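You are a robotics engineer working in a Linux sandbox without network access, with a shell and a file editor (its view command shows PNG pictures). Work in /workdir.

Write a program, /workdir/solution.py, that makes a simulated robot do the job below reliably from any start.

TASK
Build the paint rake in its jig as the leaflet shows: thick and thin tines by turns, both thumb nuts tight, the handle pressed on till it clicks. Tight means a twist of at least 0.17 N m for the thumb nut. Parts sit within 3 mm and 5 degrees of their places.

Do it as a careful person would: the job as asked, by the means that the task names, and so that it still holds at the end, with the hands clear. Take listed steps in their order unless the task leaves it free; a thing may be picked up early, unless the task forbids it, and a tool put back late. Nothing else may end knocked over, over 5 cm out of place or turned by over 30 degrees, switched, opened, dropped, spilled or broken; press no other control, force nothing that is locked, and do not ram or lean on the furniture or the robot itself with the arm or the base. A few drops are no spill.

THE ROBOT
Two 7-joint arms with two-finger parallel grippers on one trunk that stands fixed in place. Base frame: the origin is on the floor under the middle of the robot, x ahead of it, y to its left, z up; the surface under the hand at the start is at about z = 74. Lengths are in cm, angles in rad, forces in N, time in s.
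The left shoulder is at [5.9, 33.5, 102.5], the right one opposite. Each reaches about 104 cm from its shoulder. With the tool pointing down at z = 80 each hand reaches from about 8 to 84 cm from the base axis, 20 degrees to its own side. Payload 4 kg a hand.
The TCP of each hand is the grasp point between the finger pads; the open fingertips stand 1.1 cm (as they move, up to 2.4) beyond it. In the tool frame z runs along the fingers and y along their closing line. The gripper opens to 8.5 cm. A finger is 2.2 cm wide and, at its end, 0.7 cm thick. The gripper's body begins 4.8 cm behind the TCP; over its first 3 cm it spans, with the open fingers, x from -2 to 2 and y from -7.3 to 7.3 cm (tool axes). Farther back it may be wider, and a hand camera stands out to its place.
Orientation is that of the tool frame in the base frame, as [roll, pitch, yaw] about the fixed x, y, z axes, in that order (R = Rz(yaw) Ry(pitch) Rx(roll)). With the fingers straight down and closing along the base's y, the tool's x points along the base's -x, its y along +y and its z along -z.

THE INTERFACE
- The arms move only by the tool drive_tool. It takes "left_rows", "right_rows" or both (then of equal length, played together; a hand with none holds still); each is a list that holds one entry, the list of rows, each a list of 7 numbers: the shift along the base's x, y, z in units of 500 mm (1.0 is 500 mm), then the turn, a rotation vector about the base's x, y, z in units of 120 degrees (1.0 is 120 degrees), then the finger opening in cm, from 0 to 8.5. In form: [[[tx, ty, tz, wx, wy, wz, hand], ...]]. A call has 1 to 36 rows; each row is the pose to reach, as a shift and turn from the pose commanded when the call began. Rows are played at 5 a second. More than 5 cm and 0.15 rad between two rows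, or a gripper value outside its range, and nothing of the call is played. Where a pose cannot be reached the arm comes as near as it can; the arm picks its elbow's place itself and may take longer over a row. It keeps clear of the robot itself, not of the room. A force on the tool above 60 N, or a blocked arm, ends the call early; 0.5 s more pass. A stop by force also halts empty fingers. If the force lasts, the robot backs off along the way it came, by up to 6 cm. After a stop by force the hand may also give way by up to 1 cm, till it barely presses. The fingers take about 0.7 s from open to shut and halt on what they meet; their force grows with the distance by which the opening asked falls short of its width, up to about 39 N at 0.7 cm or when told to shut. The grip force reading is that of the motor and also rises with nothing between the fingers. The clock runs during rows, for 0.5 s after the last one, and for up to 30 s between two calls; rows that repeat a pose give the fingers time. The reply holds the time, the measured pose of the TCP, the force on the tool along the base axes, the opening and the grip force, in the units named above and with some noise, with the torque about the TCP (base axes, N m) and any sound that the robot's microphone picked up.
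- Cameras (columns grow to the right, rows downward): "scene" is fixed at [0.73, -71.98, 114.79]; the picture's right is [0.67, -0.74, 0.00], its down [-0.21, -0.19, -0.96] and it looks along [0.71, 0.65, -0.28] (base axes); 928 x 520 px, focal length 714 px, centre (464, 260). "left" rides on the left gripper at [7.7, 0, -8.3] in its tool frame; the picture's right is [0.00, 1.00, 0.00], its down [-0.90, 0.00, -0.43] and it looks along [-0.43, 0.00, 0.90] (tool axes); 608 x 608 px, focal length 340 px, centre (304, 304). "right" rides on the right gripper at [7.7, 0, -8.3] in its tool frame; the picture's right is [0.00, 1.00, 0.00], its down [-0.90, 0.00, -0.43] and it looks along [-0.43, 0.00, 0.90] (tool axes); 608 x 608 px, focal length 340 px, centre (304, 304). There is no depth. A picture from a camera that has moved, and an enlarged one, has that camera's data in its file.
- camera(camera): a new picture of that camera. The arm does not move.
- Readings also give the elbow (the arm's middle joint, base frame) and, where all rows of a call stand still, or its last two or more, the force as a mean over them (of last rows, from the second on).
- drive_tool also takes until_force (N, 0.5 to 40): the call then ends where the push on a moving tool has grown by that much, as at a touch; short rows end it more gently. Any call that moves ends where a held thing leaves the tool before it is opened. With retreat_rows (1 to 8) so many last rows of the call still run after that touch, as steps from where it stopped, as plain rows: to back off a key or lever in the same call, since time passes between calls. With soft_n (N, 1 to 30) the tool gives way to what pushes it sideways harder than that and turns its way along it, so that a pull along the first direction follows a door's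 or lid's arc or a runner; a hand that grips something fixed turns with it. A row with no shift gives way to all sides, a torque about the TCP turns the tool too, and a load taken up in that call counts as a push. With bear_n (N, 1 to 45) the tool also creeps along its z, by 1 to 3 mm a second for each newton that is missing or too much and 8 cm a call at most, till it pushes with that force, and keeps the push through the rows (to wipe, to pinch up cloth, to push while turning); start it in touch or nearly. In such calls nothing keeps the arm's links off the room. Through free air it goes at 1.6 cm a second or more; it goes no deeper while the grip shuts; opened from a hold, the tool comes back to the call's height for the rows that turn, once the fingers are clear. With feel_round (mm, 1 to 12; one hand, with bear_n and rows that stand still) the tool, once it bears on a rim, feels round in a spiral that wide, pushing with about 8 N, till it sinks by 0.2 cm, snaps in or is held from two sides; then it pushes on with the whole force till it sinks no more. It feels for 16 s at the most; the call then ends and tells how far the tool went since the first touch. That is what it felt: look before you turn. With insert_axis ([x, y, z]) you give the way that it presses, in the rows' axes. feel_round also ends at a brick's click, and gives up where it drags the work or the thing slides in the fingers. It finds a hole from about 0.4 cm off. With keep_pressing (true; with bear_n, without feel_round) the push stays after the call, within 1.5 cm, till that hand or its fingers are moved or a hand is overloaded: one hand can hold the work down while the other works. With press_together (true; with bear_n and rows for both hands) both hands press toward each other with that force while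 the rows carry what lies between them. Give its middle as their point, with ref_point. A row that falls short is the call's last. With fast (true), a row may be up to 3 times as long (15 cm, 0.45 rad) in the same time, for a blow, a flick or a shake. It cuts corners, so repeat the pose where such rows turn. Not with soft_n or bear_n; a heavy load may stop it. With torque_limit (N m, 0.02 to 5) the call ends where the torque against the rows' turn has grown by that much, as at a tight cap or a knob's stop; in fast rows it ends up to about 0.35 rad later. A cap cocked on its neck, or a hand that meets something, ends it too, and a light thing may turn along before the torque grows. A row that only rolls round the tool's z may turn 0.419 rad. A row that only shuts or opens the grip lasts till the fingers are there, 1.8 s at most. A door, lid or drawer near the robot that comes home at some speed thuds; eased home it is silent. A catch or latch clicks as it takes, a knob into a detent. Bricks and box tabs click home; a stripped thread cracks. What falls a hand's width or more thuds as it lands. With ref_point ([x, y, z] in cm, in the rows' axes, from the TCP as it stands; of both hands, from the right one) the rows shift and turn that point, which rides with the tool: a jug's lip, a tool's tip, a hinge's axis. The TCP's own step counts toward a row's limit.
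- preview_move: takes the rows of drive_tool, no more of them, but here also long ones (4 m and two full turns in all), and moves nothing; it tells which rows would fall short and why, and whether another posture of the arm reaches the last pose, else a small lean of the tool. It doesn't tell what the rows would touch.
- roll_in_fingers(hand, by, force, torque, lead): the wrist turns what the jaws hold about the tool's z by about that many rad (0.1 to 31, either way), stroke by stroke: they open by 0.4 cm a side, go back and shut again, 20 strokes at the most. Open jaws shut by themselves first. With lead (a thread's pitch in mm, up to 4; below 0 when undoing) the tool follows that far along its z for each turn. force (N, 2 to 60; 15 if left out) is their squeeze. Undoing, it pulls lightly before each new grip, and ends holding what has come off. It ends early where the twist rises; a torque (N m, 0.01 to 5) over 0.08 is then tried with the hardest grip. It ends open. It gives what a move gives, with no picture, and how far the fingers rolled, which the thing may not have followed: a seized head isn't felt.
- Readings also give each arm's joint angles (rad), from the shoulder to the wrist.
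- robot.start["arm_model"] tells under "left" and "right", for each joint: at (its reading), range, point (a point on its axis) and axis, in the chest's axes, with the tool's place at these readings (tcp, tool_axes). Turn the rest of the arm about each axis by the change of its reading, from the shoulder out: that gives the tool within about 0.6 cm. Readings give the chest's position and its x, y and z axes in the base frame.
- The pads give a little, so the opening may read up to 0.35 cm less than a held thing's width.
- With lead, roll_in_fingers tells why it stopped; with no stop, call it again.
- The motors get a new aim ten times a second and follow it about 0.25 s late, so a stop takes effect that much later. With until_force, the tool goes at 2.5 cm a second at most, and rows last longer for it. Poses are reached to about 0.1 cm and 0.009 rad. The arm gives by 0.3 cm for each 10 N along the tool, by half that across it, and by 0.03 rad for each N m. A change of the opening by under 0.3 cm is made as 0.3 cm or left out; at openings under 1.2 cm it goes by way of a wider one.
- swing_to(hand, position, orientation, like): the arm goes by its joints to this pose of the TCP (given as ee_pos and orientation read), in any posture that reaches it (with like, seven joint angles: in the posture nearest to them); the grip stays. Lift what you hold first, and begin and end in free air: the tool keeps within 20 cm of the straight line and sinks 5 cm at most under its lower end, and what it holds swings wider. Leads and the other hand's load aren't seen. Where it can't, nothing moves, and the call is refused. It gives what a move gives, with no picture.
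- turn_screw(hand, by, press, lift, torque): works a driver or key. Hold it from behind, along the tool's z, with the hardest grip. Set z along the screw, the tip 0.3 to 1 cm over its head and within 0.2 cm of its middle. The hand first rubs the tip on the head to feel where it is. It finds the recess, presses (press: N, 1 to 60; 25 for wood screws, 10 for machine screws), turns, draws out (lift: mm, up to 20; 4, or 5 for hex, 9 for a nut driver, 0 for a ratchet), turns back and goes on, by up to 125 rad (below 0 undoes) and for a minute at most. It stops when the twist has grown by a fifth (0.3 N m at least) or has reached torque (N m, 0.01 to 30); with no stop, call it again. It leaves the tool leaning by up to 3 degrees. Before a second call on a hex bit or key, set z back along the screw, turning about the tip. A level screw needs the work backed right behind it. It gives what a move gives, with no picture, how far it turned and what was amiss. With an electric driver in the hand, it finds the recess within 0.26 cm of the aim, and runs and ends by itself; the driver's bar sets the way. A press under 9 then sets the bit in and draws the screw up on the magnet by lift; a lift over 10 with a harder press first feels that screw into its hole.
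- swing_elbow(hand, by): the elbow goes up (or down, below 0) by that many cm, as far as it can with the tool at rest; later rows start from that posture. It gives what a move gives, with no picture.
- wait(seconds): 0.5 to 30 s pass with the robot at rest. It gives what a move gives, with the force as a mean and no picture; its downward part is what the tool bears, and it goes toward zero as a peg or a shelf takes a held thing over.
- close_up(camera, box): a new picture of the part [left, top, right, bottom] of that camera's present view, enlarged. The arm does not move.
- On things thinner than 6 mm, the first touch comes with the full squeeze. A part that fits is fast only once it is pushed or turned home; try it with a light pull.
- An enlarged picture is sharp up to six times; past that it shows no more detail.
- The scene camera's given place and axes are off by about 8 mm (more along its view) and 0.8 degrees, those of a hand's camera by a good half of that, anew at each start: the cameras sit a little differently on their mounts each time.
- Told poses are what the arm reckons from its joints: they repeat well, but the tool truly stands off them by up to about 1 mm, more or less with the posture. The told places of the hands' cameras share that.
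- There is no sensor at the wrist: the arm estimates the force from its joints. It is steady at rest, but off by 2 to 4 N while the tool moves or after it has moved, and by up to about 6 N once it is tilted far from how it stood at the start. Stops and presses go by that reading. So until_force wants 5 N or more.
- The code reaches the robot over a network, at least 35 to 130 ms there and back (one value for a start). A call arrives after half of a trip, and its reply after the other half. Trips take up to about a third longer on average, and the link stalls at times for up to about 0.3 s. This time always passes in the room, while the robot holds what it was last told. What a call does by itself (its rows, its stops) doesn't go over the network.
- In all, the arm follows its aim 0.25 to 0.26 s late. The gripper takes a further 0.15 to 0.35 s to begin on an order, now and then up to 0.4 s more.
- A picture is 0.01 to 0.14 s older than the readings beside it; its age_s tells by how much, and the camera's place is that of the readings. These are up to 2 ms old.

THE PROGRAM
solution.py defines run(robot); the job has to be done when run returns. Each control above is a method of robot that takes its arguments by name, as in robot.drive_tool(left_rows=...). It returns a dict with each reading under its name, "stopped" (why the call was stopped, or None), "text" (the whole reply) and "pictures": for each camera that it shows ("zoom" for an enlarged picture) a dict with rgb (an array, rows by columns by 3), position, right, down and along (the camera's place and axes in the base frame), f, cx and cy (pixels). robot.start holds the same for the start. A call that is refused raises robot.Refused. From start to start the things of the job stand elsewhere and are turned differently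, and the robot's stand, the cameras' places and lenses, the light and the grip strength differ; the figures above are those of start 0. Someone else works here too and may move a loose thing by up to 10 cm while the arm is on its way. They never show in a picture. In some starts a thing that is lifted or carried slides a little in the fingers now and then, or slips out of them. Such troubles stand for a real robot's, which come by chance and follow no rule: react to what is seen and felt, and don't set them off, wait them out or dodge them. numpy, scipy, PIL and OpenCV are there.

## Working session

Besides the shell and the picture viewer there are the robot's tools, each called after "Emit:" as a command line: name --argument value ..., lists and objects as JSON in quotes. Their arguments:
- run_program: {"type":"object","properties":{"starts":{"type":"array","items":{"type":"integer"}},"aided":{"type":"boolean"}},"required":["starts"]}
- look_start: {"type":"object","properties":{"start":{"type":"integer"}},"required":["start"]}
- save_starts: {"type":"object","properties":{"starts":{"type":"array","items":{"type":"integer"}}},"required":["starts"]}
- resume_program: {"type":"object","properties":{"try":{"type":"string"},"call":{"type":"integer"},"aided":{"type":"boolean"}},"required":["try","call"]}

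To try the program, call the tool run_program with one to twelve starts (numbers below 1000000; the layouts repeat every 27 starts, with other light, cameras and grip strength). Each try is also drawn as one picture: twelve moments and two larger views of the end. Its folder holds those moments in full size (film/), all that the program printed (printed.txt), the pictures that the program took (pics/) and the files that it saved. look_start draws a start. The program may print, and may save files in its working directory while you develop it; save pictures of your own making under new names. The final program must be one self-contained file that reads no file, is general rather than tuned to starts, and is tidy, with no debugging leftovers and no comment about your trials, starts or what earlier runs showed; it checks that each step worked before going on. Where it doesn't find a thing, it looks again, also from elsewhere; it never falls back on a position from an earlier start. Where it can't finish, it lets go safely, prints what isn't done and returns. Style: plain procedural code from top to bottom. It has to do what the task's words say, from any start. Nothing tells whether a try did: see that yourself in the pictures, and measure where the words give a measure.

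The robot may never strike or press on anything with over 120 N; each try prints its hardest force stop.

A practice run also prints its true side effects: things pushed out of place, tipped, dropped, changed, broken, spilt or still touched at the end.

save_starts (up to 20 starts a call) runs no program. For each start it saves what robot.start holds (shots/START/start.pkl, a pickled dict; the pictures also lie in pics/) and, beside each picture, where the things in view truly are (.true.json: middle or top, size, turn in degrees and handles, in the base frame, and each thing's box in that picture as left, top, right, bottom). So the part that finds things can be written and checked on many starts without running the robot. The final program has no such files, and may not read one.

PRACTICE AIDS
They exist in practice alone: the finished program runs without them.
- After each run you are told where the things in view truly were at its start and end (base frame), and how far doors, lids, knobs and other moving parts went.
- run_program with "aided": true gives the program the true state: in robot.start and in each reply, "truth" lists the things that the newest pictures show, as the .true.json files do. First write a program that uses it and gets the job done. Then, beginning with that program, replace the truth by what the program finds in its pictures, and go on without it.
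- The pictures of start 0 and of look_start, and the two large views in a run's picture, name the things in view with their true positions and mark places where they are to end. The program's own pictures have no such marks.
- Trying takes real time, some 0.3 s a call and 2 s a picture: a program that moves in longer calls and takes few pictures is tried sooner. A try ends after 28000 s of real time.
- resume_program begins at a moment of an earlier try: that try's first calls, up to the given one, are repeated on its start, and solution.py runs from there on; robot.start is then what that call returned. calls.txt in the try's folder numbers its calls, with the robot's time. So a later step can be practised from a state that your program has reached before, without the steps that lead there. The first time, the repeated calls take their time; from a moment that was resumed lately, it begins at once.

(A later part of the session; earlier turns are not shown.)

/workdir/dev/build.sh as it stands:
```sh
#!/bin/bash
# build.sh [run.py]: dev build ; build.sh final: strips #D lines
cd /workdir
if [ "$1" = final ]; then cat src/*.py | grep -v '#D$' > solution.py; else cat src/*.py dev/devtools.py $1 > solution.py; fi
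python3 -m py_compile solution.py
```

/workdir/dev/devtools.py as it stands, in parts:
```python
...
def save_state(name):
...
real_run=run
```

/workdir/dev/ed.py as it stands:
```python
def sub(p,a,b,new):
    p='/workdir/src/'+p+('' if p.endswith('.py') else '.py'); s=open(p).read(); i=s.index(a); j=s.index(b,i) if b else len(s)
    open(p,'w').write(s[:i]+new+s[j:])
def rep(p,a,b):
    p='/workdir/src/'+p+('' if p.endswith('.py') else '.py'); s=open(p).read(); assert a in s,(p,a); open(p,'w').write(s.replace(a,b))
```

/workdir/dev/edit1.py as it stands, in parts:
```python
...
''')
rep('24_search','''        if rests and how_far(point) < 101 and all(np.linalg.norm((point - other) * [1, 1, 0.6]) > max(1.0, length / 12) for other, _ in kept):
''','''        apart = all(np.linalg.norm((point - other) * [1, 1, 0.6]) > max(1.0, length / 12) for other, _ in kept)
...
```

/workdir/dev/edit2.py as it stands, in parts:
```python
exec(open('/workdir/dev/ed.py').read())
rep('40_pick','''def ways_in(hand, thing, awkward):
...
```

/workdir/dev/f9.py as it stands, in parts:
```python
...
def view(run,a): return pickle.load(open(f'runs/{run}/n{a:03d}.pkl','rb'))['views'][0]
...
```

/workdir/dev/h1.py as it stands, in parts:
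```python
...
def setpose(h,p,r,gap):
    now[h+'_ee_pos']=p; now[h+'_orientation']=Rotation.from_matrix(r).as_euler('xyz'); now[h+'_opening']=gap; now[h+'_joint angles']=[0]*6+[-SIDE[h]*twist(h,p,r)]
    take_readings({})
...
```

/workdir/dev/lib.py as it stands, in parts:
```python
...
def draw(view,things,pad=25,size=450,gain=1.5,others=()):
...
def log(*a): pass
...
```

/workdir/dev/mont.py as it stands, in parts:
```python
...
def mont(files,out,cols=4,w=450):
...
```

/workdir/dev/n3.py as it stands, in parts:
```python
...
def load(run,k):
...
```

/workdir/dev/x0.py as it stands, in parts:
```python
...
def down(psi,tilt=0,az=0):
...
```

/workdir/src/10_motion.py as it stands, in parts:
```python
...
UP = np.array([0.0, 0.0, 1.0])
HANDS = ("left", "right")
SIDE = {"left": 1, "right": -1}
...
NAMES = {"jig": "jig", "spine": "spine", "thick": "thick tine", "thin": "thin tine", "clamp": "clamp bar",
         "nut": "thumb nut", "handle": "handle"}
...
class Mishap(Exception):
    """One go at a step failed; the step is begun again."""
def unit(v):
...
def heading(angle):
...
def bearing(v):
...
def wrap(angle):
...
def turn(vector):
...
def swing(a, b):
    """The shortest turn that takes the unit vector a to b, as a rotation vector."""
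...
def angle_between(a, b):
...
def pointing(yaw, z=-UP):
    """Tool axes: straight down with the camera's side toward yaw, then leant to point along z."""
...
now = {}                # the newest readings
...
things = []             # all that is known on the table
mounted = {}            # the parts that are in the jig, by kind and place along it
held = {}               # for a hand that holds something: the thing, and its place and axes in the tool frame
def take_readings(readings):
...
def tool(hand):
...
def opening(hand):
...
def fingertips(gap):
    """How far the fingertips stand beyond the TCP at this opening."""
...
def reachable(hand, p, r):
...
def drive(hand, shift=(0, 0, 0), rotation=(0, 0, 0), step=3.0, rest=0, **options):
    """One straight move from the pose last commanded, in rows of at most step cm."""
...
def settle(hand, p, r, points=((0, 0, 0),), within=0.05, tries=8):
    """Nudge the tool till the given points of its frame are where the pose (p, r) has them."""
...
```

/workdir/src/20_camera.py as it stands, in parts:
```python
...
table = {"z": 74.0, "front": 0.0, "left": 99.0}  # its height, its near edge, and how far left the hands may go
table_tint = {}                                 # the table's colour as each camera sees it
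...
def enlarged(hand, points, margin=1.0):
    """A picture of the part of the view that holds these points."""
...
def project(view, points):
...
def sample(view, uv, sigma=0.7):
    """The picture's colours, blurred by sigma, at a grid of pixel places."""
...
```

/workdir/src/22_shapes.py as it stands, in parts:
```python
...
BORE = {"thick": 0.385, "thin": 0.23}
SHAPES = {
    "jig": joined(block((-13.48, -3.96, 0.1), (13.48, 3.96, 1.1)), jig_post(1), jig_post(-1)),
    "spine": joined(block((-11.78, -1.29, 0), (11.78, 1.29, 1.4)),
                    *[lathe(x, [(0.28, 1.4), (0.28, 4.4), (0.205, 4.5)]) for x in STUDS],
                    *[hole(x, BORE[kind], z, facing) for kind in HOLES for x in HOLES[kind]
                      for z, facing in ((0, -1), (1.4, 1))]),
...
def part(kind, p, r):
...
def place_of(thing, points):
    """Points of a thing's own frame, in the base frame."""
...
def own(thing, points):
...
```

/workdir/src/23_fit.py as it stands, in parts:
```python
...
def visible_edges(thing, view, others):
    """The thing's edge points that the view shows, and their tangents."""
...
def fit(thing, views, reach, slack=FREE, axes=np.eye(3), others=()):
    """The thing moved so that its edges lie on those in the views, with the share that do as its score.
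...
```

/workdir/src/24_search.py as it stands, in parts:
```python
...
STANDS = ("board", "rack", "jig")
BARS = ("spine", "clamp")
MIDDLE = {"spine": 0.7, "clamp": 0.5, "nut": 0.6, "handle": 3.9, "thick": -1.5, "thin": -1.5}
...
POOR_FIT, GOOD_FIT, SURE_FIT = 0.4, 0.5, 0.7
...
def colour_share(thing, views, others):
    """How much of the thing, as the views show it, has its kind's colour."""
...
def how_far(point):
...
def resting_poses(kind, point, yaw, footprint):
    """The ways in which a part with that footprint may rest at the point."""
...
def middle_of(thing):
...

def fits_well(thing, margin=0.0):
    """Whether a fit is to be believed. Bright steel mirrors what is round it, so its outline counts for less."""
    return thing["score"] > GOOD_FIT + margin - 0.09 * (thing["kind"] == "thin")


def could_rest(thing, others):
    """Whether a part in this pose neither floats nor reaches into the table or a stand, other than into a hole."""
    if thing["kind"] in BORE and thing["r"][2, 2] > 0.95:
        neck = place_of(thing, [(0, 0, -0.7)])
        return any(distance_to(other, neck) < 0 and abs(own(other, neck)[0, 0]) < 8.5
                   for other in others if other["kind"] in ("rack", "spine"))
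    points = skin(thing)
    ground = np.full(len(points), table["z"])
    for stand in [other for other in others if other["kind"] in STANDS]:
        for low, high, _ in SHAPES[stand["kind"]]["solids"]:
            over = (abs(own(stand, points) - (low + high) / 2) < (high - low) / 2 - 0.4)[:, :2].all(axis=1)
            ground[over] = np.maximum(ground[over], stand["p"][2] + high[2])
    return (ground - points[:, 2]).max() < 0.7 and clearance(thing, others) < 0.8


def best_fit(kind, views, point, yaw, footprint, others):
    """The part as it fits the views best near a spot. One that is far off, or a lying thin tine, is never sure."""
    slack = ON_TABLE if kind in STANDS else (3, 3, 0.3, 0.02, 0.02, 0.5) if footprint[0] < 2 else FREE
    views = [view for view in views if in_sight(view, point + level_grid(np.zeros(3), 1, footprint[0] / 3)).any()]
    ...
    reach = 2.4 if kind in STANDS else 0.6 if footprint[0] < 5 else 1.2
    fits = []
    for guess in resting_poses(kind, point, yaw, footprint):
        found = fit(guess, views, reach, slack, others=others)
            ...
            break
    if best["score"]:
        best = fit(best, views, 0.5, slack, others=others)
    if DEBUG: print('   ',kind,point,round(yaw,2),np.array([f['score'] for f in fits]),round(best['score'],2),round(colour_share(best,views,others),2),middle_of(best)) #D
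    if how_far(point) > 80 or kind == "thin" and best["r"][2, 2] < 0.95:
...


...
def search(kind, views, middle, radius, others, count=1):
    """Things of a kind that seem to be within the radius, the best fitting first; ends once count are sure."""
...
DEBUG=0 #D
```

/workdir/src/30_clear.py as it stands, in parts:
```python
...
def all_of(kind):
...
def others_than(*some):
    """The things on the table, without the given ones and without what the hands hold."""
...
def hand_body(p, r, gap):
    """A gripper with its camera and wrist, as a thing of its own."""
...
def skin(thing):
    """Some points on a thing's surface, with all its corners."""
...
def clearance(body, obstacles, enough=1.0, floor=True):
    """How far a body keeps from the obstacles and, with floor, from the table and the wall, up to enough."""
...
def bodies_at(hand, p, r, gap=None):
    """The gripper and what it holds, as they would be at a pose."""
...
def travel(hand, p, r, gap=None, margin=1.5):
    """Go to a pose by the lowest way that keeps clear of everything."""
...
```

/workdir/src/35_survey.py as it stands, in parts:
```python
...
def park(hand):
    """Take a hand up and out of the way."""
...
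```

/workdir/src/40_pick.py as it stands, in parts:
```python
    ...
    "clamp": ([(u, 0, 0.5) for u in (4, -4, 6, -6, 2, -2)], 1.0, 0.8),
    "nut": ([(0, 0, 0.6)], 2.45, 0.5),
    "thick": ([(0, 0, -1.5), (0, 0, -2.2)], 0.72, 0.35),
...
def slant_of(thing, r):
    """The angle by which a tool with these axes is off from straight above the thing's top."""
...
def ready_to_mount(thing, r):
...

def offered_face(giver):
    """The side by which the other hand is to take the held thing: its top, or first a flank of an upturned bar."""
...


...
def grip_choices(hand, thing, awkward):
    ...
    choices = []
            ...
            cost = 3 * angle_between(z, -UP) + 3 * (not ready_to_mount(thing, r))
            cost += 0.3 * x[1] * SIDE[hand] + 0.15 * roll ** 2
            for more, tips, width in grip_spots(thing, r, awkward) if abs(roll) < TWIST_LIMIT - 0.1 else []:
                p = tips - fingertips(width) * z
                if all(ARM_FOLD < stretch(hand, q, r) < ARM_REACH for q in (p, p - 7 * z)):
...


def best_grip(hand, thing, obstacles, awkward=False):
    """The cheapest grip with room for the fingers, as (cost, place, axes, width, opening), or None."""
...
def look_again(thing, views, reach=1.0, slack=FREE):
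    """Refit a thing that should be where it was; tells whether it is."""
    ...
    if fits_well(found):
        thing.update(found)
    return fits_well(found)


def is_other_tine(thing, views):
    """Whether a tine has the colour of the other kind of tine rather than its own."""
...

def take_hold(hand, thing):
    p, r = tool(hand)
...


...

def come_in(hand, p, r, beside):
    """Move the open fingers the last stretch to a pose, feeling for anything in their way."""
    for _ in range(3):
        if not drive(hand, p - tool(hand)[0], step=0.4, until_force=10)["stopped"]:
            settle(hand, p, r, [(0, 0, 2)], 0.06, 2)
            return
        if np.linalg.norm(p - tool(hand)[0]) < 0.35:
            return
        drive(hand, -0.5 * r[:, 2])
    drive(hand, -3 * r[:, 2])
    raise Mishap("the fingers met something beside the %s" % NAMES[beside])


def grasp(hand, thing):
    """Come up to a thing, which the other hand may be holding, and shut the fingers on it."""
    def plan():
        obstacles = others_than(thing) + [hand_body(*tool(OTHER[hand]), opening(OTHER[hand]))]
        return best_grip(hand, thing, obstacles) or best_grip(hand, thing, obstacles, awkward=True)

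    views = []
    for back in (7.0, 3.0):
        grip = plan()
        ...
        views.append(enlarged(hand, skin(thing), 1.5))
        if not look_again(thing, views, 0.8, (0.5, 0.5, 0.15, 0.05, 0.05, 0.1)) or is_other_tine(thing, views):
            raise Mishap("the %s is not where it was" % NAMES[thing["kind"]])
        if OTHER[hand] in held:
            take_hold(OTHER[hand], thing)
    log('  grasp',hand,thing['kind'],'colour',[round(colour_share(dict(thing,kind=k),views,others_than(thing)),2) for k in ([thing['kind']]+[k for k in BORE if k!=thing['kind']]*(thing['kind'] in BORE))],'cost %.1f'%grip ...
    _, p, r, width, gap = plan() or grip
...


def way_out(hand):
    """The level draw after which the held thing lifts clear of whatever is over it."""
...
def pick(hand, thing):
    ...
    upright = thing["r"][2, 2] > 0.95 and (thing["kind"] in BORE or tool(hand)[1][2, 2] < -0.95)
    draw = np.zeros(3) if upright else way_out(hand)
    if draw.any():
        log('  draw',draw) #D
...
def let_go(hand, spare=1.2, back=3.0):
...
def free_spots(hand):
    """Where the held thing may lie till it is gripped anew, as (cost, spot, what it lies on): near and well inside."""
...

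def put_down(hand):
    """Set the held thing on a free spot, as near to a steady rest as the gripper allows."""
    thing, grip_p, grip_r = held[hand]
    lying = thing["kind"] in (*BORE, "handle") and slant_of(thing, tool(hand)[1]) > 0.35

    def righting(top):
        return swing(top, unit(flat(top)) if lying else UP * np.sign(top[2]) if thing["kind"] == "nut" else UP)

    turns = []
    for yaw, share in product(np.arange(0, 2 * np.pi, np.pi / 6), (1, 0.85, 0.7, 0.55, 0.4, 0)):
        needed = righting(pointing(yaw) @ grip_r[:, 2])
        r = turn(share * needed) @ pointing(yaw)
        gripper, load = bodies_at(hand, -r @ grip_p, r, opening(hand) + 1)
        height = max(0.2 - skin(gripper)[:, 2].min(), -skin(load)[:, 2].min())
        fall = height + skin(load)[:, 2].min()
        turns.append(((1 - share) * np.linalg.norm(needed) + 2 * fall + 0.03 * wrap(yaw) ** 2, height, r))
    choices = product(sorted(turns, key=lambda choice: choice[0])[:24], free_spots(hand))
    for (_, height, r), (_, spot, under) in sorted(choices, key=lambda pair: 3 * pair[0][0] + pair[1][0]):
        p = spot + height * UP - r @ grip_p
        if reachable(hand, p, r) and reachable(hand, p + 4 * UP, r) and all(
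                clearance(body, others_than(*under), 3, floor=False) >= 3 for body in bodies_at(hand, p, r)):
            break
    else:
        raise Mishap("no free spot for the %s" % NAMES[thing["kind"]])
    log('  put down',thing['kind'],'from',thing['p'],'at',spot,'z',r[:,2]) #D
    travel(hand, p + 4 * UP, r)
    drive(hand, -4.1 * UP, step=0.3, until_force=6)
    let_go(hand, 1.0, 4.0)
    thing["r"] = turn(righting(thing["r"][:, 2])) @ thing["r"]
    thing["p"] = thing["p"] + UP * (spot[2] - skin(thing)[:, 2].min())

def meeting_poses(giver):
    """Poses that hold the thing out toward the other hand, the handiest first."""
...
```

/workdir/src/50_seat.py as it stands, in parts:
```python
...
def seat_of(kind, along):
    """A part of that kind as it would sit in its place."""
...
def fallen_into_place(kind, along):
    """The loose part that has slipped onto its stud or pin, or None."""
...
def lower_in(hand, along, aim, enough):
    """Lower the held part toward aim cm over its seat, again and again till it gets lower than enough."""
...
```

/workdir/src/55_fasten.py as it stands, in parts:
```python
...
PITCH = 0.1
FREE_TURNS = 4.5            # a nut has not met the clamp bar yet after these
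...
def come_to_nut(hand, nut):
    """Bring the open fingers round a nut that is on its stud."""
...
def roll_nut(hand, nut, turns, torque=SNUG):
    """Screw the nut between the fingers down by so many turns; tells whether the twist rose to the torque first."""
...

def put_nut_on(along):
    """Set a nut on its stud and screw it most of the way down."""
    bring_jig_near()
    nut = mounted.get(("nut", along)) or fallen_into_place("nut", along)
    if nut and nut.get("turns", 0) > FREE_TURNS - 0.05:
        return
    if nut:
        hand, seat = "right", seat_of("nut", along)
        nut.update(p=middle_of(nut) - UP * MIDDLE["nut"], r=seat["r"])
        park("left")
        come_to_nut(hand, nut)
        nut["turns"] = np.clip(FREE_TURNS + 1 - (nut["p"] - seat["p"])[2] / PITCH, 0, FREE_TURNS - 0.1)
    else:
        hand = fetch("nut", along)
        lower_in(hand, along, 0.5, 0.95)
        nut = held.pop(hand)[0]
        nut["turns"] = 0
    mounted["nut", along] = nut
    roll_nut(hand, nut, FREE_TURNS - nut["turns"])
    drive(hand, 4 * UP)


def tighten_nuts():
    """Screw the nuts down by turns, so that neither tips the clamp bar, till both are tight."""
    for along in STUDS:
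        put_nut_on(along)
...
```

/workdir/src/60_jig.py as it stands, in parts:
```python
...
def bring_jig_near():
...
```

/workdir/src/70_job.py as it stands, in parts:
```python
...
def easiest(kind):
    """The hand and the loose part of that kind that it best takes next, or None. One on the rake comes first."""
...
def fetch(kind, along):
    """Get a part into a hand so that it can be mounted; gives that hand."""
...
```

```bash
cd /workdir; cat > /tmp/e2.py <<'E'
exec(open('/workdir/dev/ed.py').read())
sub('24_search','    fits = []\n    for guess in resting_poses','    if DEBUG:','''
    def tried(guess, reach):
        found = fit(guess, views, reach, slack, others=others)
        return found if kind in STANDS or could_rest(found, others) else dict(found, score=0.0)

    fits = []
    for guess in resting_poses(kind, point, yaw, footprint):
        fits.append(tried(guess, reach))
        best = max(fits, key=lambda one: one["score"] - 0.06 * (kind in BARS and one["r"][2, 2] < -0.9))
        if len(fits) % {"nut": 1, "spine": 8, "clamp": 8}.get(kind, 2) == 0 and best["score"] > SURE_FIT + 0.04:
            break
    if best["score"]:
        best = tried(best, 0.5)
''')
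E
python3 /tmp/e2.py; cat > dev/n8.py <<'E'
exec(open('/workdir/dev/lib.py').read())
import re
def load_close(run,k):
    S=pickle.load(open(f'/workdir/runs/{run}/close{k}.pkl','rb'))
    things[:]=S['things'];mounted.clear();mounted.update(S['mounted']);held.clear();held.update(S['held']);table.update(S['table']);table_tint.update(S['table_tint'])
    for v in S['views']:
        for m in v['moving']:
            if m['kind'] not in SHAPES: hand_body(m['p'],m['r'],m['kind'])
    return S['views']
def closers(run):
    ks=sorted(int(re.findall(r'\d+',f.split('/')[-1])[0]) for f in glob.glob(f'/workdir/runs/{run}/close*.pkl'))
    ls=[l for l in open(f'/workdir/runs/{run}/log.txt') if l.startswith('  closer')]
    for k,l in zip(ks,ls):
        m=re.match(r'  closer (\w+) \[(.*?)\] ([\d.]+)',l); yield k,m.group(1),np.array(m.group(2).split(),float),float(m.group(3))
if __name__=='__main__':
  ims=[]
  for k,kind,c,rad in closers('045_start114'):
    views=load_close('045_start114',k)
    if len(views)<2: continue
    F=search(kind,views,c,rad,others_than())
    if F and F[0]['score']>0.58:
        t=F[0]; print(k,middle_of(t),t['r'][:,2],round(t['score'],2),round(colour_share(t,views,others_than()),2),[len(visible_edges(t,v,others_than())[0]) for v in views],round(how_far(t['p'])))
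        ims+=[im for im in (draw(v,[t],50,200,1.5) for v in views[:3]) if im][:2]
  mont(ims,'/workdir/dev/m.png',6,200)
E
time python3 dev/n8.py
```

```text
3 [67.57 16.34 77.55] [ 0. -0.  1.] 0.75 0.92 [54, 62, 62, 62, 62] 64
4 [72.57 29.55 77.45] [ 0.01 -0.    1.  ] 0.68 0.96 [54, 62, 62, 54] 67
5 [67.58 20.69 77.5 ] [ 0.   -0.01  1.  ] 0.63 0.96 [54, 62, 62, 62, 62] 63
7 [54.89 -6.04 77.82] [ 0. -0. -1.] 0.64 0.41 [98, 139, 114, 141, 136] 56
8 [ 83.08 -33.97  75.07] [ 1.   -0.04 -0.  ] 0.82 0.8 [38, 74, 82, 73, 38] 77
12 [ 89.53 -54.19  75.38] [-0.01 -0.99 -0.17] 0.62 0.92 [89, 38, 89, 86, 88] 86
16 [ 89.37 -53.87  75.84] [ 0.   -0.99 -0.16] 0.63 0.94 [85, 72, 88, 93, 82] 86
23 [ 78.2  -54.07  75.18] [ 0.99 -0.07 -0.08] 0.61 0.77 [74, 72, 74, 74, 74] 75
26 [ 90.35 -54.05  75.64] [ 0.61 -0.76 -0.2 ] 0.61 0.73 [76, 89, 78, 82, 76] 86
30 [ 79.02 -53.89  75.09] [ 0.57 -0.82 -0.11] 0.59 0.74 [36, 74, 38, 88, 36] 75
31 [ 65.09 -67.14  75.97] [ 0.09 -0.99 -0.07] 0.61 0.93 [75, 63, 77, 89, 75] 68
35 [ 77.16 -54.48  74.96] [-0.01  0.76  0.65] 0.64 0.86 [0, 45, 0, 0, 0] 74
real	1m39.670s
user	2m25.621s
sys	0m0.255s
```

View /workdir/dev/m.png

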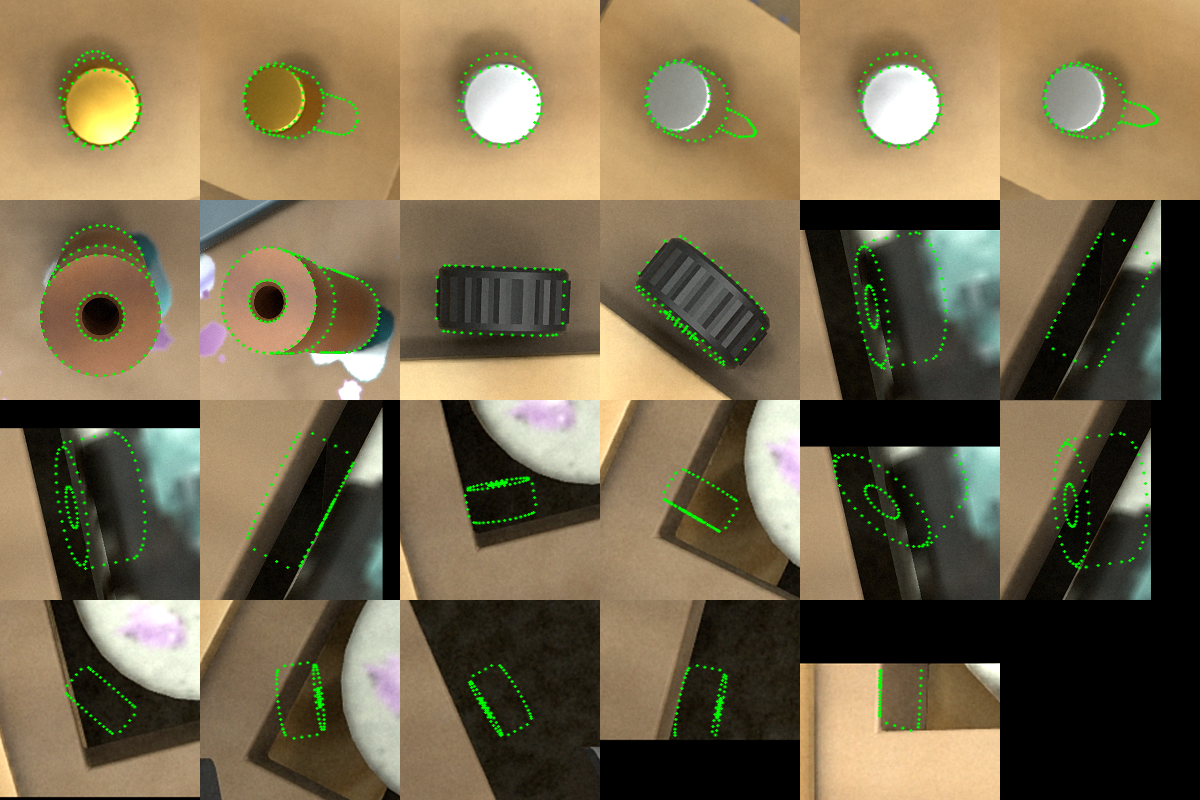

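```bash
cd /workdir; cat > /tmp/e3.py <<'E'
exec(open('/workdir/dev/ed.py').read())
sub('24_search','def fits_well','def could_rest','''def fits_well(thing, margin=0.0):
    """Whether a fit is to be believed. Bright steel shows a faint outline; grain in the dark can pass for a nut's."""
    return thing["score"] > GOOD_FIT + margin + {"thin": -0.09, "nut": 0.06}.get(thing["kind"], 0)


''')
rep('40_pick','''def offered_face(giver):''','''def tilt_left(nut, r):
    """How far off upright a nut gripped with these tool axes stays when the tool leans as far as the table allows."""
    top = nut["r"][:, 2] @ r
    lean = np.clip(np.arctan2(top[0], -top[2]), -0.6, 1.1)
    return angle_between(top, [np.sin(lean), 0, -np.cos(lean)])


def offered_face(giver):''')
rep('40_pick','''            cost += 0.3 * x[1] * SIDE[hand] + 0.15 * roll ** 2
''','''            cost += 0.3 * x[1] * SIDE[hand] + 0.15 * roll ** 2
            cost += 9 * tilt_left(thing, r) if thing["kind"] == "nut" else 0
''')
rep('40_pick','''def take_hold(hand, thing):''','''def tell_faces(nut, view):
    """Note which face of a nut is its top. The other one is countersunk, and only that one takes the thread."""
    facing = unit((view["at"] - middle_of(nut)) @ nut["r"])[2]
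    radii = np.linspace(0.56, 0.2, 37)
    spokes = np.array([np.outer(radii, heading(k * np.pi / 18)) for k in range(36)]) + UP * 1.2 * (facing > 0)
    shade = np.log(sample(view, project(view, place_of(nut, spokes)), 1.5).mean(axis=2) + 8)
    change = abs(shade[:, 4:] - shade[:, :-4])
    edge = (change > 0.1) & (change == ndimage.maximum_filter1d(change, 7, axis=1))
    mouth = radii[2:-2][np.where(edge.any(axis=1), edge.argmax(axis=1), -1)]
    countersunk = np.median(mouth[:18] + mouth[18:]) / 2 > 0.37
    log('  faces',round(facing,2),round(np.median(mouth[:18] + mouth[18:]) / 2,3),'top',nut['r'][:,2]) #D
    if abs(facing) > 0.2 and countersunk == (facing > 0):
        nut.update(p=place_of(nut, 1.2 * UP), r=nut["r"] @ turn([np.pi, 0, 0]))


def take_hold(hand, thing):''')
rep('40_pick','''    thing.update(found)
    take_hold(hand, thing)
''','''    thing.update(found)
    if thing["kind"] == "nut":
        tell_faces(thing, view)
    take_hold(hand, thing)
''')
sub('40_pick','def come_in','def grasp','''def come_in(hand, p, r, beside):
    """Move the open fingers the last stretch to a pose, feeling for anything in their way."""
    for _ in range(3):
        touched = drive(hand, p - tool(hand)[0], step=0.4, until_force=10)["stopped"]
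        log('  came in',beside,round(np.linalg.norm(p - tool(hand)[0]),2),bool(touched)) #D
        if np.linalg.norm(p - tool(hand)[0]) < (0.35 if touched else 0.5):
            if not touched:
                settle(hand, p, r, [(0, 0, 2)], 0.06, 2)
            return
        drive(hand, -0.5 * r[:, 2])
    drive(hand, -3 * r[:, 2])
    raise Mishap("the fingers met something beside the %s" % NAMES[beside])


def is_still_there(thing, views):
    """Refit a thing that is to be gripped. The newest view must show it by itself, as it may just have been moved."""
    return (look_again(thing, views, 0.8, (0.5, 0.5, 0.15, 0.05, 0.05, 0.1)) and not is_other_tine(thing, views)
            and fits_well(fit(thing, views[-1:], 0.3, (0.1, 0.1, 0.1, 0.01, 0.01, 0.01), others=others_than(thing))))


''')
rep('40_pick','''        if not look_again(thing, views, 0.8, (0.5, 0.5, 0.15, 0.05, 0.05, 0.1)) or is_other_tine(thing, views):
            raise Mishap("the %s is not where it was" % NAMES[thing["kind"]])
''','''        if not is_still_there(thing, views):
            raise Mishap("the %s is not where it was" % NAMES[thing["kind"]])
        if thing["kind"] == "nut":
            tell_faces(thing, views[-1])
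''')
sub('40_pick','def put_down','def meeting_poses','''def put_down(hand):
    """Set the held thing on a free spot, as near to a steady rest as the gripper allows."""
    thing, grip_p, grip_r = held[hand]
    lying = thing["kind"] in (*BORE, "handle") and slant_of(thing, tool(hand)[1]) > 0.35
    turns = []
    for yaw, share in product(np.arange(0, 2 * np.pi, np.pi / 6), (1, 0.85, 0.7, 0.55, 0.42, 0.33, 0.2, 0)):
        top = pointing(yaw) @ grip_r[:, 2]
        needed = swing(top, heading(bearing(top)) if lying else UP)
        r = turn(share * needed) @ pointing(yaw)
        gripper, load = bodies_at(hand, -r @ grip_p, r, opening(hand) + 1)
        height = max(0.2 - skin(gripper)[:, 2].min(), -skin(load)[:, 2].min())
        fall = height + skin(load)[:, 2].min()
        turns.append(((1 - share) * np.linalg.norm(needed) + 2 * fall + 0.03 * wrap(yaw) ** 2, height, r))
    choices = product(sorted(turns, key=lambda choice: choice[0])[:36], free_spots(hand))
    for (_, height, r), (_, spot, under) in sorted(choices, key=lambda pair: 3 * pair[0][0] + pair[1][0]):
        p = spot + height * UP - r @ grip_p
        if reachable(hand, p, r) and reachable(hand, p + 4 * UP, r) and all(
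                clearance(body, others_than(*under), 3, floor=False) >= 3 for body in bodies_at(hand, p, r)):
            break
    else:
        raise Mishap("no free spot for the %s" % NAMES[thing["kind"]])
    log('  put down',thing['kind'],'from',thing['p'],'at',spot,'z',r[:,2],'top',r@grip_r[:,2],'fall',round(height+skin(part(thing['kind'],np.zeros(3),r@grip_r))[:,2].min(),2)) #D
    travel(hand, p + 4 * UP, r)
    drive(hand, -4.1 * UP, step=0.3, until_force=6)
    let_go(hand, 1.0, 4.0)
    come_to_rest(thing, lying, spot[2])


''')
rep('40_pick','''def put_down(hand):''','''def come_to_rest(thing, lying, ground):
    """Note how a thing that was let go tips about its lowest point: onto its side or upright, a nut the nearest way."""
    top = thing["r"][:, 2]
    rest = heading(bearing(top)) if lying else UP
    if thing["kind"] == "nut":
        rest = unit(max((2 * UP, -2 * UP, heading(bearing(top))), key=lambda way: way @ top))
    tipping, pivot = turn(swing(top, rest)), min(skin(thing), key=lambda point: point[2])
    thing.update(p=pivot + tipping @ (thing["p"] - pivot), r=tipping @ thing["r"])
    thing["p"] += UP * (ground - skin(thing)[:, 2].min())


def put_down(hand):''')
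sub('55_fasten','def put_nut_on','def tighten_nuts','''def put_nut_on(along):
    """Set a nut on its stud and screw it most of the way down."""
    bring_jig_near()
    hand, seat = "right", seat_of("nut", along)
    nut = mounted.get(("nut", along)) or fallen_into_place("nut", along)
    if nut and nut.get("turns", 0) > FREE_TURNS - 0.05:
        return
    if nut:
        nut.update(p=middle_of(nut) - UP * MIDDLE["nut"], r=seat["r"])
        park("left")
        come_to_nut(hand, nut)
        tell_faces(nut, enlarged(hand, skin(nut), 1.5))
        nut["turns"] = np.clip(FREE_TURNS + 1 - (nut["p"] - seat["p"])[2] / PITCH, 0, FREE_TURNS - 0.1)
    if not nut or nut["r"][2, 2] < 0:
        mounted.pop(("nut", along), None)
        hand = fetch("nut", along)
        lower_in(hand, along, 0.5, 0.95)
        nut = held.pop(hand)[0]
        nut["turns"] = 0
    mounted["nut", along] = nut
    roll_nut(hand, nut, FREE_TURNS - nut["turns"])
    drive(hand, 4 * UP)


''')
E
python3 /tmp/e3.py; cat dev/h5.py | head -40
```

```text
src=open('/workdir/dev/h1.py').read()
exec(src.replace("FNS=[hand_over,put_down] if","CASES=[('handle',1.1,2.8,a) for a in (3.14159,2.9,-2.6)]\nFNS=[hand_over,put_down] if").replace("CASES+[('spine',.7,1.4,1.57),('clamp',.5,1.0,-1.57),('clamp',.5,2.6,3.14)]","CASES"))
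```

```bash
cd /workdir; cat > /tmp/e4.py <<'E'
exec(open('/workdir/dev/ed.py').read())
rep('40_pick','''    draw = np.zeros(3) if upright else way_out(hand)
''','''    on_stud = thing["kind"] == "nut" and clearance(thing, all_of("spine"), floor=False) < -0.25
    draw = np.zeros(3) if upright or on_stud else way_out(hand)
''')
E
python3 /tmp/e4.py; cat dev/h1.py | head -30; cat > dev/n9.py <<'E'
exec(open('/workdir/dev/lib.py').read())
def log(*a): print(*a)
S=pickle.load(open('/workdir/runs/045_start114/state1.pkl','rb'))
things.extend(S['things']); table.update(S['table'])
def put(h,p,r):
    take_readings({h+'_ee_pos':p,h+'_orientation':Rotation.from_matrix(r).as_euler('xyz')})
for h in HANDS:
    now[h+'_opening']=8.5; put(h,np.array([42,40*SIDE[h],102.]),pointing(-SIDE[h]*np.pi/2))
def travel(h,p,r,gap=None,margin=0): put(h,p,r)
def drive(h,s=(0,0,0),**k): put(h,tool(h)[0]+s,tool(h)[1])
def let_go(h,*a): held.pop(h)
things[:]=[t for t in things if t['kind']!='nut']
for c in ([75,-26,74.9],[45,-20,74],[40,10,74],[83,-34,74],[60,-45,74]):
    nut=part('nut',np.array(c)+1.2*UP,turn([np.pi,0,0])); things.append(nut); print('---',c)
    for k in range(4):
        t0=time.time(); e=easiest('nut')
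        if not e: print('none'); break
        h=e[0]; ob=others_than(nut); g=best_grip(h,nut,ob) or best_grip(h,nut,ob,True)
        print(h,'cost %.1f'%g[0],'z',g[2][:,2],'x',g[2][:,0],'tips',own(nut,g[1]+fingertips(g[3])*g[2][:,2]),'left %.0f'%np.degrees(tilt_left(nut,g[2])),'%.1fs'%(time.time()-t0))
        if ready_to_mount(nut,g[2]): break
        put(h,g[1],g[2]); now[h+'_opening']=2.4; take_hold(h,nut); put_down(h); print('     rest',nut['r'][:,2],middle_of(nut))
    things.pop()
E
python3 dev/n9.py
```

```text
exec(open('/workdir/dev/j1.py').read().split("if __name__")[0])
class Done(Exception): pass
def setpose(h,p,r,gap):
    now[h+'_ee_pos']=p; now[h+'_orientation']=Rotation.from_matrix(r).as_euler('xyz'); now[h+'_opening']=gap; now[h+'_joint angles']=[0]*6+[-SIDE[h]*twist(h,p,r)]
    take_readings({})
def park(h): setpose(h,np.array([42,40*SIDE[h],102.]),pointing(-SIDE[h]*np.pi/2),opening(h) if h in held else 8.5)
OUT=[]
def go(h,p,r=None,gap=None,step=4):
    setpose(h,p,tool(h)[1] if r is None else r,gap or opening(h)); return True
def raise_elbow(h): pass
def check_hold(h): pass
def grasp(h,thing):
    g=best_grip(h,thing,others_than(thing)+[hand_body(*tool(OTHER[h]),opening(OTHER[h]))])
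    o=OTHER[h]; travel(h,g[1]-7*g[2][:,2],g[2],g[4])
    raise Done('at %s bends %.2f %.2f/%.2f tw %.1f %.1f'%(tool(o)[0].round(0),wrist_bend(o,*tool(o)),wrist_bend(h,*tool(h)),wrist_bend(h,g[1],g[2]),twist(o,*tool(o)),twist(h,g[1],g[2])))
def drive(h,*a,**k): raise Done('at %s z %s bend %.2f top %s'%(tool(h)[0].round(0),tool(h)[1][:,2].round(1),wrist_bend(h,*tool(h)),held[h][0]['r'][:,2].round(1)))
def scene(s):
    world(s); jig=all_of('jig')[0]
    while not within_reach(jig):
        sh,_=next_push(jig,lambda j:within_reach(j,1.0)); move_jig_to(slid_by(jig,sh))
    things[:]=[t for t in things if t['kind'] not in ('spine',)]
    t=seat_of('spine',0); things.append(t); mounted['spine',0]=t
CASES=[('thick',-1.5,.72,a) for a in (1.57,-1.57,1.0,-1.0,2.2,-2.2)]+[('thick',0.4,1.2,a) for a in (0.8,-0.8)]+[('thin',-3.2,.41,a) for a in (2.3,-2.3)]+[('handle',1.1,2.8,a) for a in (1.57,-1.57)]+[('nut',.6,2.45,a) for a in (.55,-.55,1.57)]
FNS=[hand_over,put_down] if sys.argv[1]=='both' else [put_down]
if sys.argv[1]=='bars': CASES=[]; FNS=[hand_over]
for s in map(int,sys.argv[2:]):
  for kind,z,w,a in CASES+[('spine',.7,1.4,1.57),('clamp',.5,1.0,-1.57),('clamp',.5,2.6,3.14)]:
    for h in HANDS:
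      out=[]
      for fn in FNS:
--- [75, -26, 74.9]
right cost 21.5 z [ 0. -0. -1.] x [ 0.71  0.71 -0.  ] tips [ 0.  -0.   1.1] left 117 0.2s
  put down nut from [ 75.  -26.   76.1] at [ 73.   -18.    74.04] z [ 0.  0. -1.] top [-0.  0. -1.] fall 0.0
     rest [-0. -0. -1.] [ 73.   -18.    74.64]
right cost 21.5 z [-0. -0. -1.] x [ 0.71  0.71 -0.  ] tips [-0.  -0.   1.1] left 117 0.1s
  put down nut from [ 73.   -18.    75.24] at [ 73.   -18.    74.04] z [ 0.  0. -1.] top [ 0.  0. -1.] fall 0.0
     rest [ 0.  0. -1.] [ 73.   -18.    74.64]
right cost 21.5 z [-0. -0. -1.] x [ 0.71  0.71 -0.  ] tips [0.  0.  1.1] left 117 0.1s
  put down nut from [ 73.   -18.    75.24] at [ 73.   -18.    74.04] z [ 0.  0. -1.] top [ 0. -0. -1.] fall 0.0
     rest [ 0. -0. -1.] [ 73.   -18.    74.64]
right cost 21.5 z [-0. -0. -1.] x [ 0.71  0.71 -0.  ] tips [0.  0.  1.1] left 117 0.1s
  put down nut from [ 73.   -18.    75.24] at [ 73.   -18.    74.04] z [ 0.  0. -1.] top [ 0. -0. -1.] fall 0.0
     rest [ 0. -0. -1.] [ 73.   -18.    74.64]
--- [45, -20, 74]
right cost 21.7 z [-0.1   0.28 -0.96] x [ 0.34 -0.89 -0.3 ] tips [-0.01 -0.03  0.7 ] left 100 0.2s
  put down nut from [ 45.  -20.   75.2] at [55.   15.   74.04] z [ 0.81 -0.46 -0.37] top [ 0.86 -0.5  -0.08] fall 0.0
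     rest [ 0.87 -0.5  -0.  ] [55.43 14.75 75.27]
right cost 6.2 z [-0.21  0.2  -0.96] x [ 0.84 -0.46 -0.29] tips [-0.14 -0.46  0.46] left 10 0.1s
  put down nut from [54.91 15.05 75.27] at [55.   15.   74.04] z [ 0.51  0.   -0.86] top [0.68 0.   0.74] fall 0.0
     rest [ 0. -0.  1.] [54.7  15.   74.64]
right cost 0.1 z [-0.  0. -1.] x [ 0.48  0.88 -0.  ] tips [0.   0.   0.25] left 0 0.2s
--- [40, 10, 74]
right cost 21.8 z [-0.24  0.18 -0.96] x [ 0.77 -0.57 -0.3 ] tips [-0.02 -0.02  0.7 ] left 100 0.2s
  put down nut from [40.  10.  75.2] at [55.   15.   74.04] z [ 0.81 -0.46 -0.37] top [ 0.86 -0.5  -0.08] fall 0.0
     rest [ 0.87 -0.5  -0.  ] [55.43 14.75 75.27]
right cost 6.2 z [-0.21  0.2  -0.96] x [ 0.84 -0.46 -0.29] tips [-0.36 -0.31  0.46] left 10 0.1s
  put down nut from [54.92 15.05 75.27] at [55.   15.   74.04] z [ 0.51  0.   -0.86] top [0.68 0.   0.74] fall 0.0
     rest [0. 0. 1.] [54.7  15.   74.64]
right cost 0.1 z [-0. -0. -1.] x [ 0.31  0.95 -0.  ] tips [0.   0.   0.25] left 0 0.2s
--- [83, -34, 74]
right cost 27.1 z [ 0.3  -0.   -0.96] x [ 0.96 -0.01  0.3 ] tips [0.03 0.   0.7 ] left 128 0.1s
  put down nut from [ 83.  -34.   75.2] at [ 61.   -12.    74.04] z [-0.47  0.27 -0.84] top [-0.66  0.38 -0.65] fall 0.0
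     rest [-0.  0. -1.] [ 59.85 -11.34  74.64]
right cost 21.6 z [-0.  0. -1.] x [0.12 0.99 0.  ] tips [ 0.  -0.   1.1] left 117 0.2s
  put down nut from [ 59.85 -11.34  75.24] at [ 61.   -12.    74.04] z [ 0.  0. -1.] top [ 0.  0. -1.] fall 0.0
     rest [ 0.  0. -1.] [ 61.   -12.    74.64]
right cost 21.6 z [ 0.  0. -1.] x [0.13 0.99 0.  ] tips [ 0.  -0.   1.1] left 117 0.3s
  put down nut from [ 61.   -12.    75.24] at [ 64.   -12.    74.04] z [ 0.  0. -1.] top [-0.  0. -1.] fall 0.0
     rest [-0. -0. -1.] [ 64.   -12.    74.64]
right cost 21.5 z [-0. -0. -1.] x [ 0.71  0.71 -0.  ] tips [-0.   0.   1.1] left 117 0.2s
  put down nut from [ 64.   -12.    75.24] at [ 64.   -12.    74.04] z [ 0.  0. -1.] top [ 0.  0. -1.] fall 0.0
     rest [ 0.  0. -1.] [ 64.   -12.    74.64]
--- [60, -45, 74]
right cost 24.0 z [ 0. -0. -1.] x [ 0.92  0.38 -0.  ] tips [-0.55  0.23  1.  ] left 117 0.8s
  put down nut from [ 60.  -45.   75.2] at [ 67.   -18.    74.04] z [ 0.  0. -1.] top [ 0.  0. -1.] fall 0.0
     rest [ 0. -0. -1.] [ 67.   -18.    74.64]
right cost 21.5 z [-0. -0. -1.] x [ 0.71  0.71 -0.  ] tips [-0.  -0.   1.1] left 117 0.2s
  put down nut from [ 67.   -18.    75.24] at [ 67.   -18.    74.04] z [ 0.  0. -1.] top [ 0. -0. -1.] fall 0.0
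     rest [ 0. -0. -1.] [ 67.   -18.    74.64]
right cost 21.5 z [ 0. -0. -1.] x [ 0.38  0.92 -0.  ] tips [-0.  -0.   1.1] left 117 0.2s
  put down nut from [ 67.   -18.    75.24] at [ 67.   -18.    74.04] z [ 0.  0. -1.] top [ 0.  0. -1.] fall 0.0
     rest [ 0. -0. -1.] [ 67.   -18.    74.64]
right cost 21.5 z [ 0. -0. -1.] x [ 0.71  0.71 -0.  ] tips [-0.   0.   1.1] left 117 0.2s
  put down nut from [ 67.   -18.    75.24] at [ 67.   -18.    74.04] z [ 0.  0. -1.] top [-0.  0. -1.] fall 0.0
     rest [-0. -0. -1.] [ 67.   -18.    74.64]
```

```bash
cd /workdir; cat > /tmp/e5.py <<'E'
exec(open('/workdir/dev/ed.py').read())
rep('40_pick','cost += 9 * tilt_left','cost += 15 * tilt_left')
rep('40_pick','''    "nut": ([(0, 0, 0.6)], 2.45, 0.5),''','''    "nut": ([(0, 0, 0.6)], 2.45, 0.3),''')
rep('40_pick','''        turns.append(((1 - share) * np.linalg.norm(needed) + 2 * fall + 0.03 * wrap(yaw) ** 2, height, r))''','''        askew = (1 - share) * np.linalg.norm(needed) * (2 if thing["kind"] == "nut" else 1)
        turns.append((askew + 2 * fall + 0.03 * wrap(yaw) ** 2, height, r))''')
E
python3 /tmp/e5.py; python3 dev/n9.py | grep -v rest | cut -c1-170
```

```text
--- [75, -26, 74.9]
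right cost 31.4 z [-0.04  0.29 -0.96] x [ 0.13 -0.95 -0.3 ] tips [-0.   -0.03  0.7 ] left 100 0.1s
  put down nut from [ 75.  -26.   76.1] at [55.   15.   74.04] z [ 0.81 -0.46 -0.37] top [ 0.86 -0.5  -0.08] fall 0.0
right cost 7.3 z [-0.21  0.2  -0.96] x [ 0.84 -0.46 -0.29] tips [-0.02 -0.29  0.51] left 10 0.1s
  put down nut from [54.91 15.05 75.27] at [55.   15.   74.04] z [ 0.65  0.   -0.76] top [0.54 0.   0.84] fall 0.0
right cost 0.1 z [-0. -0. -1.] x [ 0.32  0.95 -0.  ] tips [ 0.   -0.    0.25] left 0 0.2s
--- [45, -20, 74]
right cost 31.4 z [-0.1   0.28 -0.96] x [ 0.34 -0.89 -0.3 ] tips [-0.01 -0.03  0.7 ] left 100 0.1s
  put down nut from [ 45.  -20.   75.2] at [55.   15.   74.04] z [ 0.81 -0.46 -0.37] top [ 0.86 -0.5  -0.08] fall 0.0
right cost 7.3 z [-0.21  0.2  -0.96] x [ 0.84 -0.46 -0.29] tips [-0.08 -0.28  0.51] left 10 0.1s
  put down nut from [54.91 15.05 75.27] at [55.   15.   74.04] z [ 0.65  0.   -0.76] top [0.54 0.   0.84] fall 0.0
right cost 0.1 z [ 0.  0. -1.] x [0.48 0.88 0.  ] tips [0.   0.   0.25] left 0 0.2s
--- [40, 10, 74]
right cost 31.4 z [-0.24  0.18 -0.96] x [ 0.77 -0.57 -0.3 ] tips [-0.02 -0.02  0.7 ] left 100 0.1s
  put down nut from [40.  10.  75.2] at [55.   15.   74.04] z [ 0.81 -0.46 -0.37] top [ 0.86 -0.5  -0.08] fall 0.0
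right cost 7.3 z [-0.21  0.2  -0.96] x [ 0.84 -0.46 -0.29] tips [-0.22 -0.19  0.51] left 10 0.1s
  put down nut from [54.92 15.05 75.27] at [55.   15.   74.04] z [ 0.65  0.   -0.76] top [0.54 0.   0.84] fall 0.0
right cost 0.1 z [ 0.  0. -1.] x [0.31 0.95 0.  ] tips [-0.    0.    0.25] left 0 0.2s
--- [83, -34, 74]
right cost 39.7 z [ 0.3  -0.   -0.96] x [ 0.96 -0.01  0.3 ] tips [0.03 0.   0.7 ] left 128 0.1s
  put down nut from [ 83.  -34.   75.2] at [ 61.   -12.    74.04] z [-0.47  0.27 -0.84] top [-0.66  0.38 -0.65] fall 0.0
right cost 31.0 z [ 0.1  -0.28 -0.96] x [-0.34  0.89 -0.3 ] tips [0.05 0.04 0.79] left 100 0.1s
  put down nut from [ 59.85 -11.34  75.24] at [55.   15.   74.04] z [ 0.81 -0.46 -0.37] top [ 0.86 -0.5  -0.08] fall 0.0
right cost 7.3 z [-0.21  0.2  -0.96] x [ 0.84 -0.46 -0.29] tips [0.21 0.2  0.51] left 10 0.1s
  put down nut from [54.91 15.05 75.27] at [55.   15.   74.04] z [ 0.65  0.   -0.76] top [0.54 0.   0.84] fall 0.0
right cost 0.1 z [ 0. -0. -1.] x [0.36 0.93 0.  ] tips [0.   0.   0.25] left 0 0.2s
--- [60, -45, 74]
right cost 35.8 z [ 0. -0. -1.] x [ 0.92  0.38 -0.  ] tips [-0.55  0.23  0.9 ] left 117 0.8s
  put down nut from [ 60.  -45.   75.2] at [ 67.   -18.    74.04] z [ 0.  0. -1.] top [ 0.  0. -1.] fall 0.0
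right cost 31.0 z [-0.08  0.28 -0.96] x [ 0.26 -0.92 -0.3 ] tips [-0.04 -0.05  0.79] left 100 0.1s
  put down nut from [ 67.   -18.    75.24] at [55.   15.   74.04] z [ 0.81 -0.46 -0.37] top [ 0.86 -0.5  -0.08] fall 0.0
right cost 7.3 z [-0.21  0.2  -0.96] x [ 0.84 -0.46 -0.29] tips [-0.16 -0.24  0.51] left 10 0.1s
  put down nut from [54.92 15.05 75.27] at [55.   15.   74.04] z [ 0.65 -0.   -0.76] top [ 0.54 -0.    0.84] fall 0.0
right cost 0.1 z [-0. -0. -1.] x [ 0.55  0.84 -0.  ] tips [ 0.   -0.    0.25] left 0 0.2s
```

```bash
cd /workdir; cat > /tmp/e6.py <<'E'
exec(open('/workdir/dev/ed.py').read())
rep('40_pick','''turns.append((askew + 2 * fall + 0.03 * wrap(yaw) ** 2, height, r))''','''turns.append((askew + 2 * fall + 0.03 * wrap(yaw) ** 2 + 0.15 * SIDE[hand] * r[1, 2], height, r))''')
E
python3 /tmp/e6.py; python3 dev/n9.py | grep -v rest | cut -c1-170 | head -12
cat > dev/r12.py <<'E'
# nut turned upside-down on purpose; odd starts: left upside-down on its stud
MAX_MISHAPS=12
real_put_nut_on=put_nut_on; DONE=[]
def put_nut_on(along):
    global tell_faces
    if not DONE:
        DONE.append(1); keep=tell_faces
        try:
            bring_jig_near()
            def tell_faces(nut,view):
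                nut.update(p=place_of(nut,1.2*UP),r=nut['r']@turn([np.pi,0,0])); keep(nut,view)
                nut.update(p=place_of(nut,1.2*UP),r=nut['r']@turn([np.pi,0,0]))
            hand=fetch('nut',along); print('upside-down in hand',now['t'])
            if ON_STUD: lower_in(hand,along,0.5,0.95); let_go(hand,1.0,4.0)
            else: put_down(hand)
        except Mishap: DONE.clear(); raise
        finally: tell_faces=keep
        raise Mishap('left upside-down')
    real_put_nut_on(along)
def run(bot):
    global ON_STUD
    ON_STUD=int(abs(bot.start['pictures']['scene']['position'][0])*100)%2
    print('on stud',ON_STUD)
    real_run(bot); save_state('state.pkl')
E
dev/build.sh dev/r12.py
```

```text
--- [75, -26, 74.9]
right cost 31.4 z [-0.04  0.29 -0.96] x [ 0.13 -0.95 -0.3 ] tips [-0.   -0.03  0.7 ] left 100 0.1s
  put down nut from [ 75.  -26.   76.1] at [ 49.   -27.    74.04] z [-0.    0.93 -0.37] top [-0.    1.   -0.08] fall 0.0
right cost 4.9 z [ 0.05 -0.43 -0.9 ] x [ 0.02  0.9  -0.43] tips [-0.05 -0.27  0.47] left 1 0.0s
  put down nut from [ 49.   -27.1   75.27] at [ 67.   -15.    74.04] z [ 0.29  0.5  -0.81] top [0.24 0.42 0.87] fall 0.0
right cost 0.1 z [-0.  0. -1.] x [ 0.66  0.75 -0.  ] tips [ 0.   -0.    0.25] left 0 0.1s
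--- [45, -20, 74]
right cost 31.4 z [-0.1   0.28 -0.96] x [ 0.34 -0.89 -0.3 ] tips [-0.01 -0.03  0.7 ] left 100 0.1s
  put down nut from [ 45.  -20.   75.2] at [ 49.   -27.    74.04] z [-0.    0.93 -0.37] top [-0.    1.   -0.08] fall 0.0
right cost 4.9 z [ 0.05 -0.43 -0.9 ] x [ 0.02  0.9  -0.43] tips [-0.11 -0.25  0.47] left 1 0.0s
  put down nut from [ 49.   -27.1   75.27] at [ 67.   -15.    74.04] z [ 0.29  0.5  -0.81] top [0.24 0.42 0.87] fall 0.0
right cost 0.1 z [-0.  0. -1.] x [ 0.48  0.88 -0.  ] tips [-0.    0.    0.25] left 0 0.2s
```

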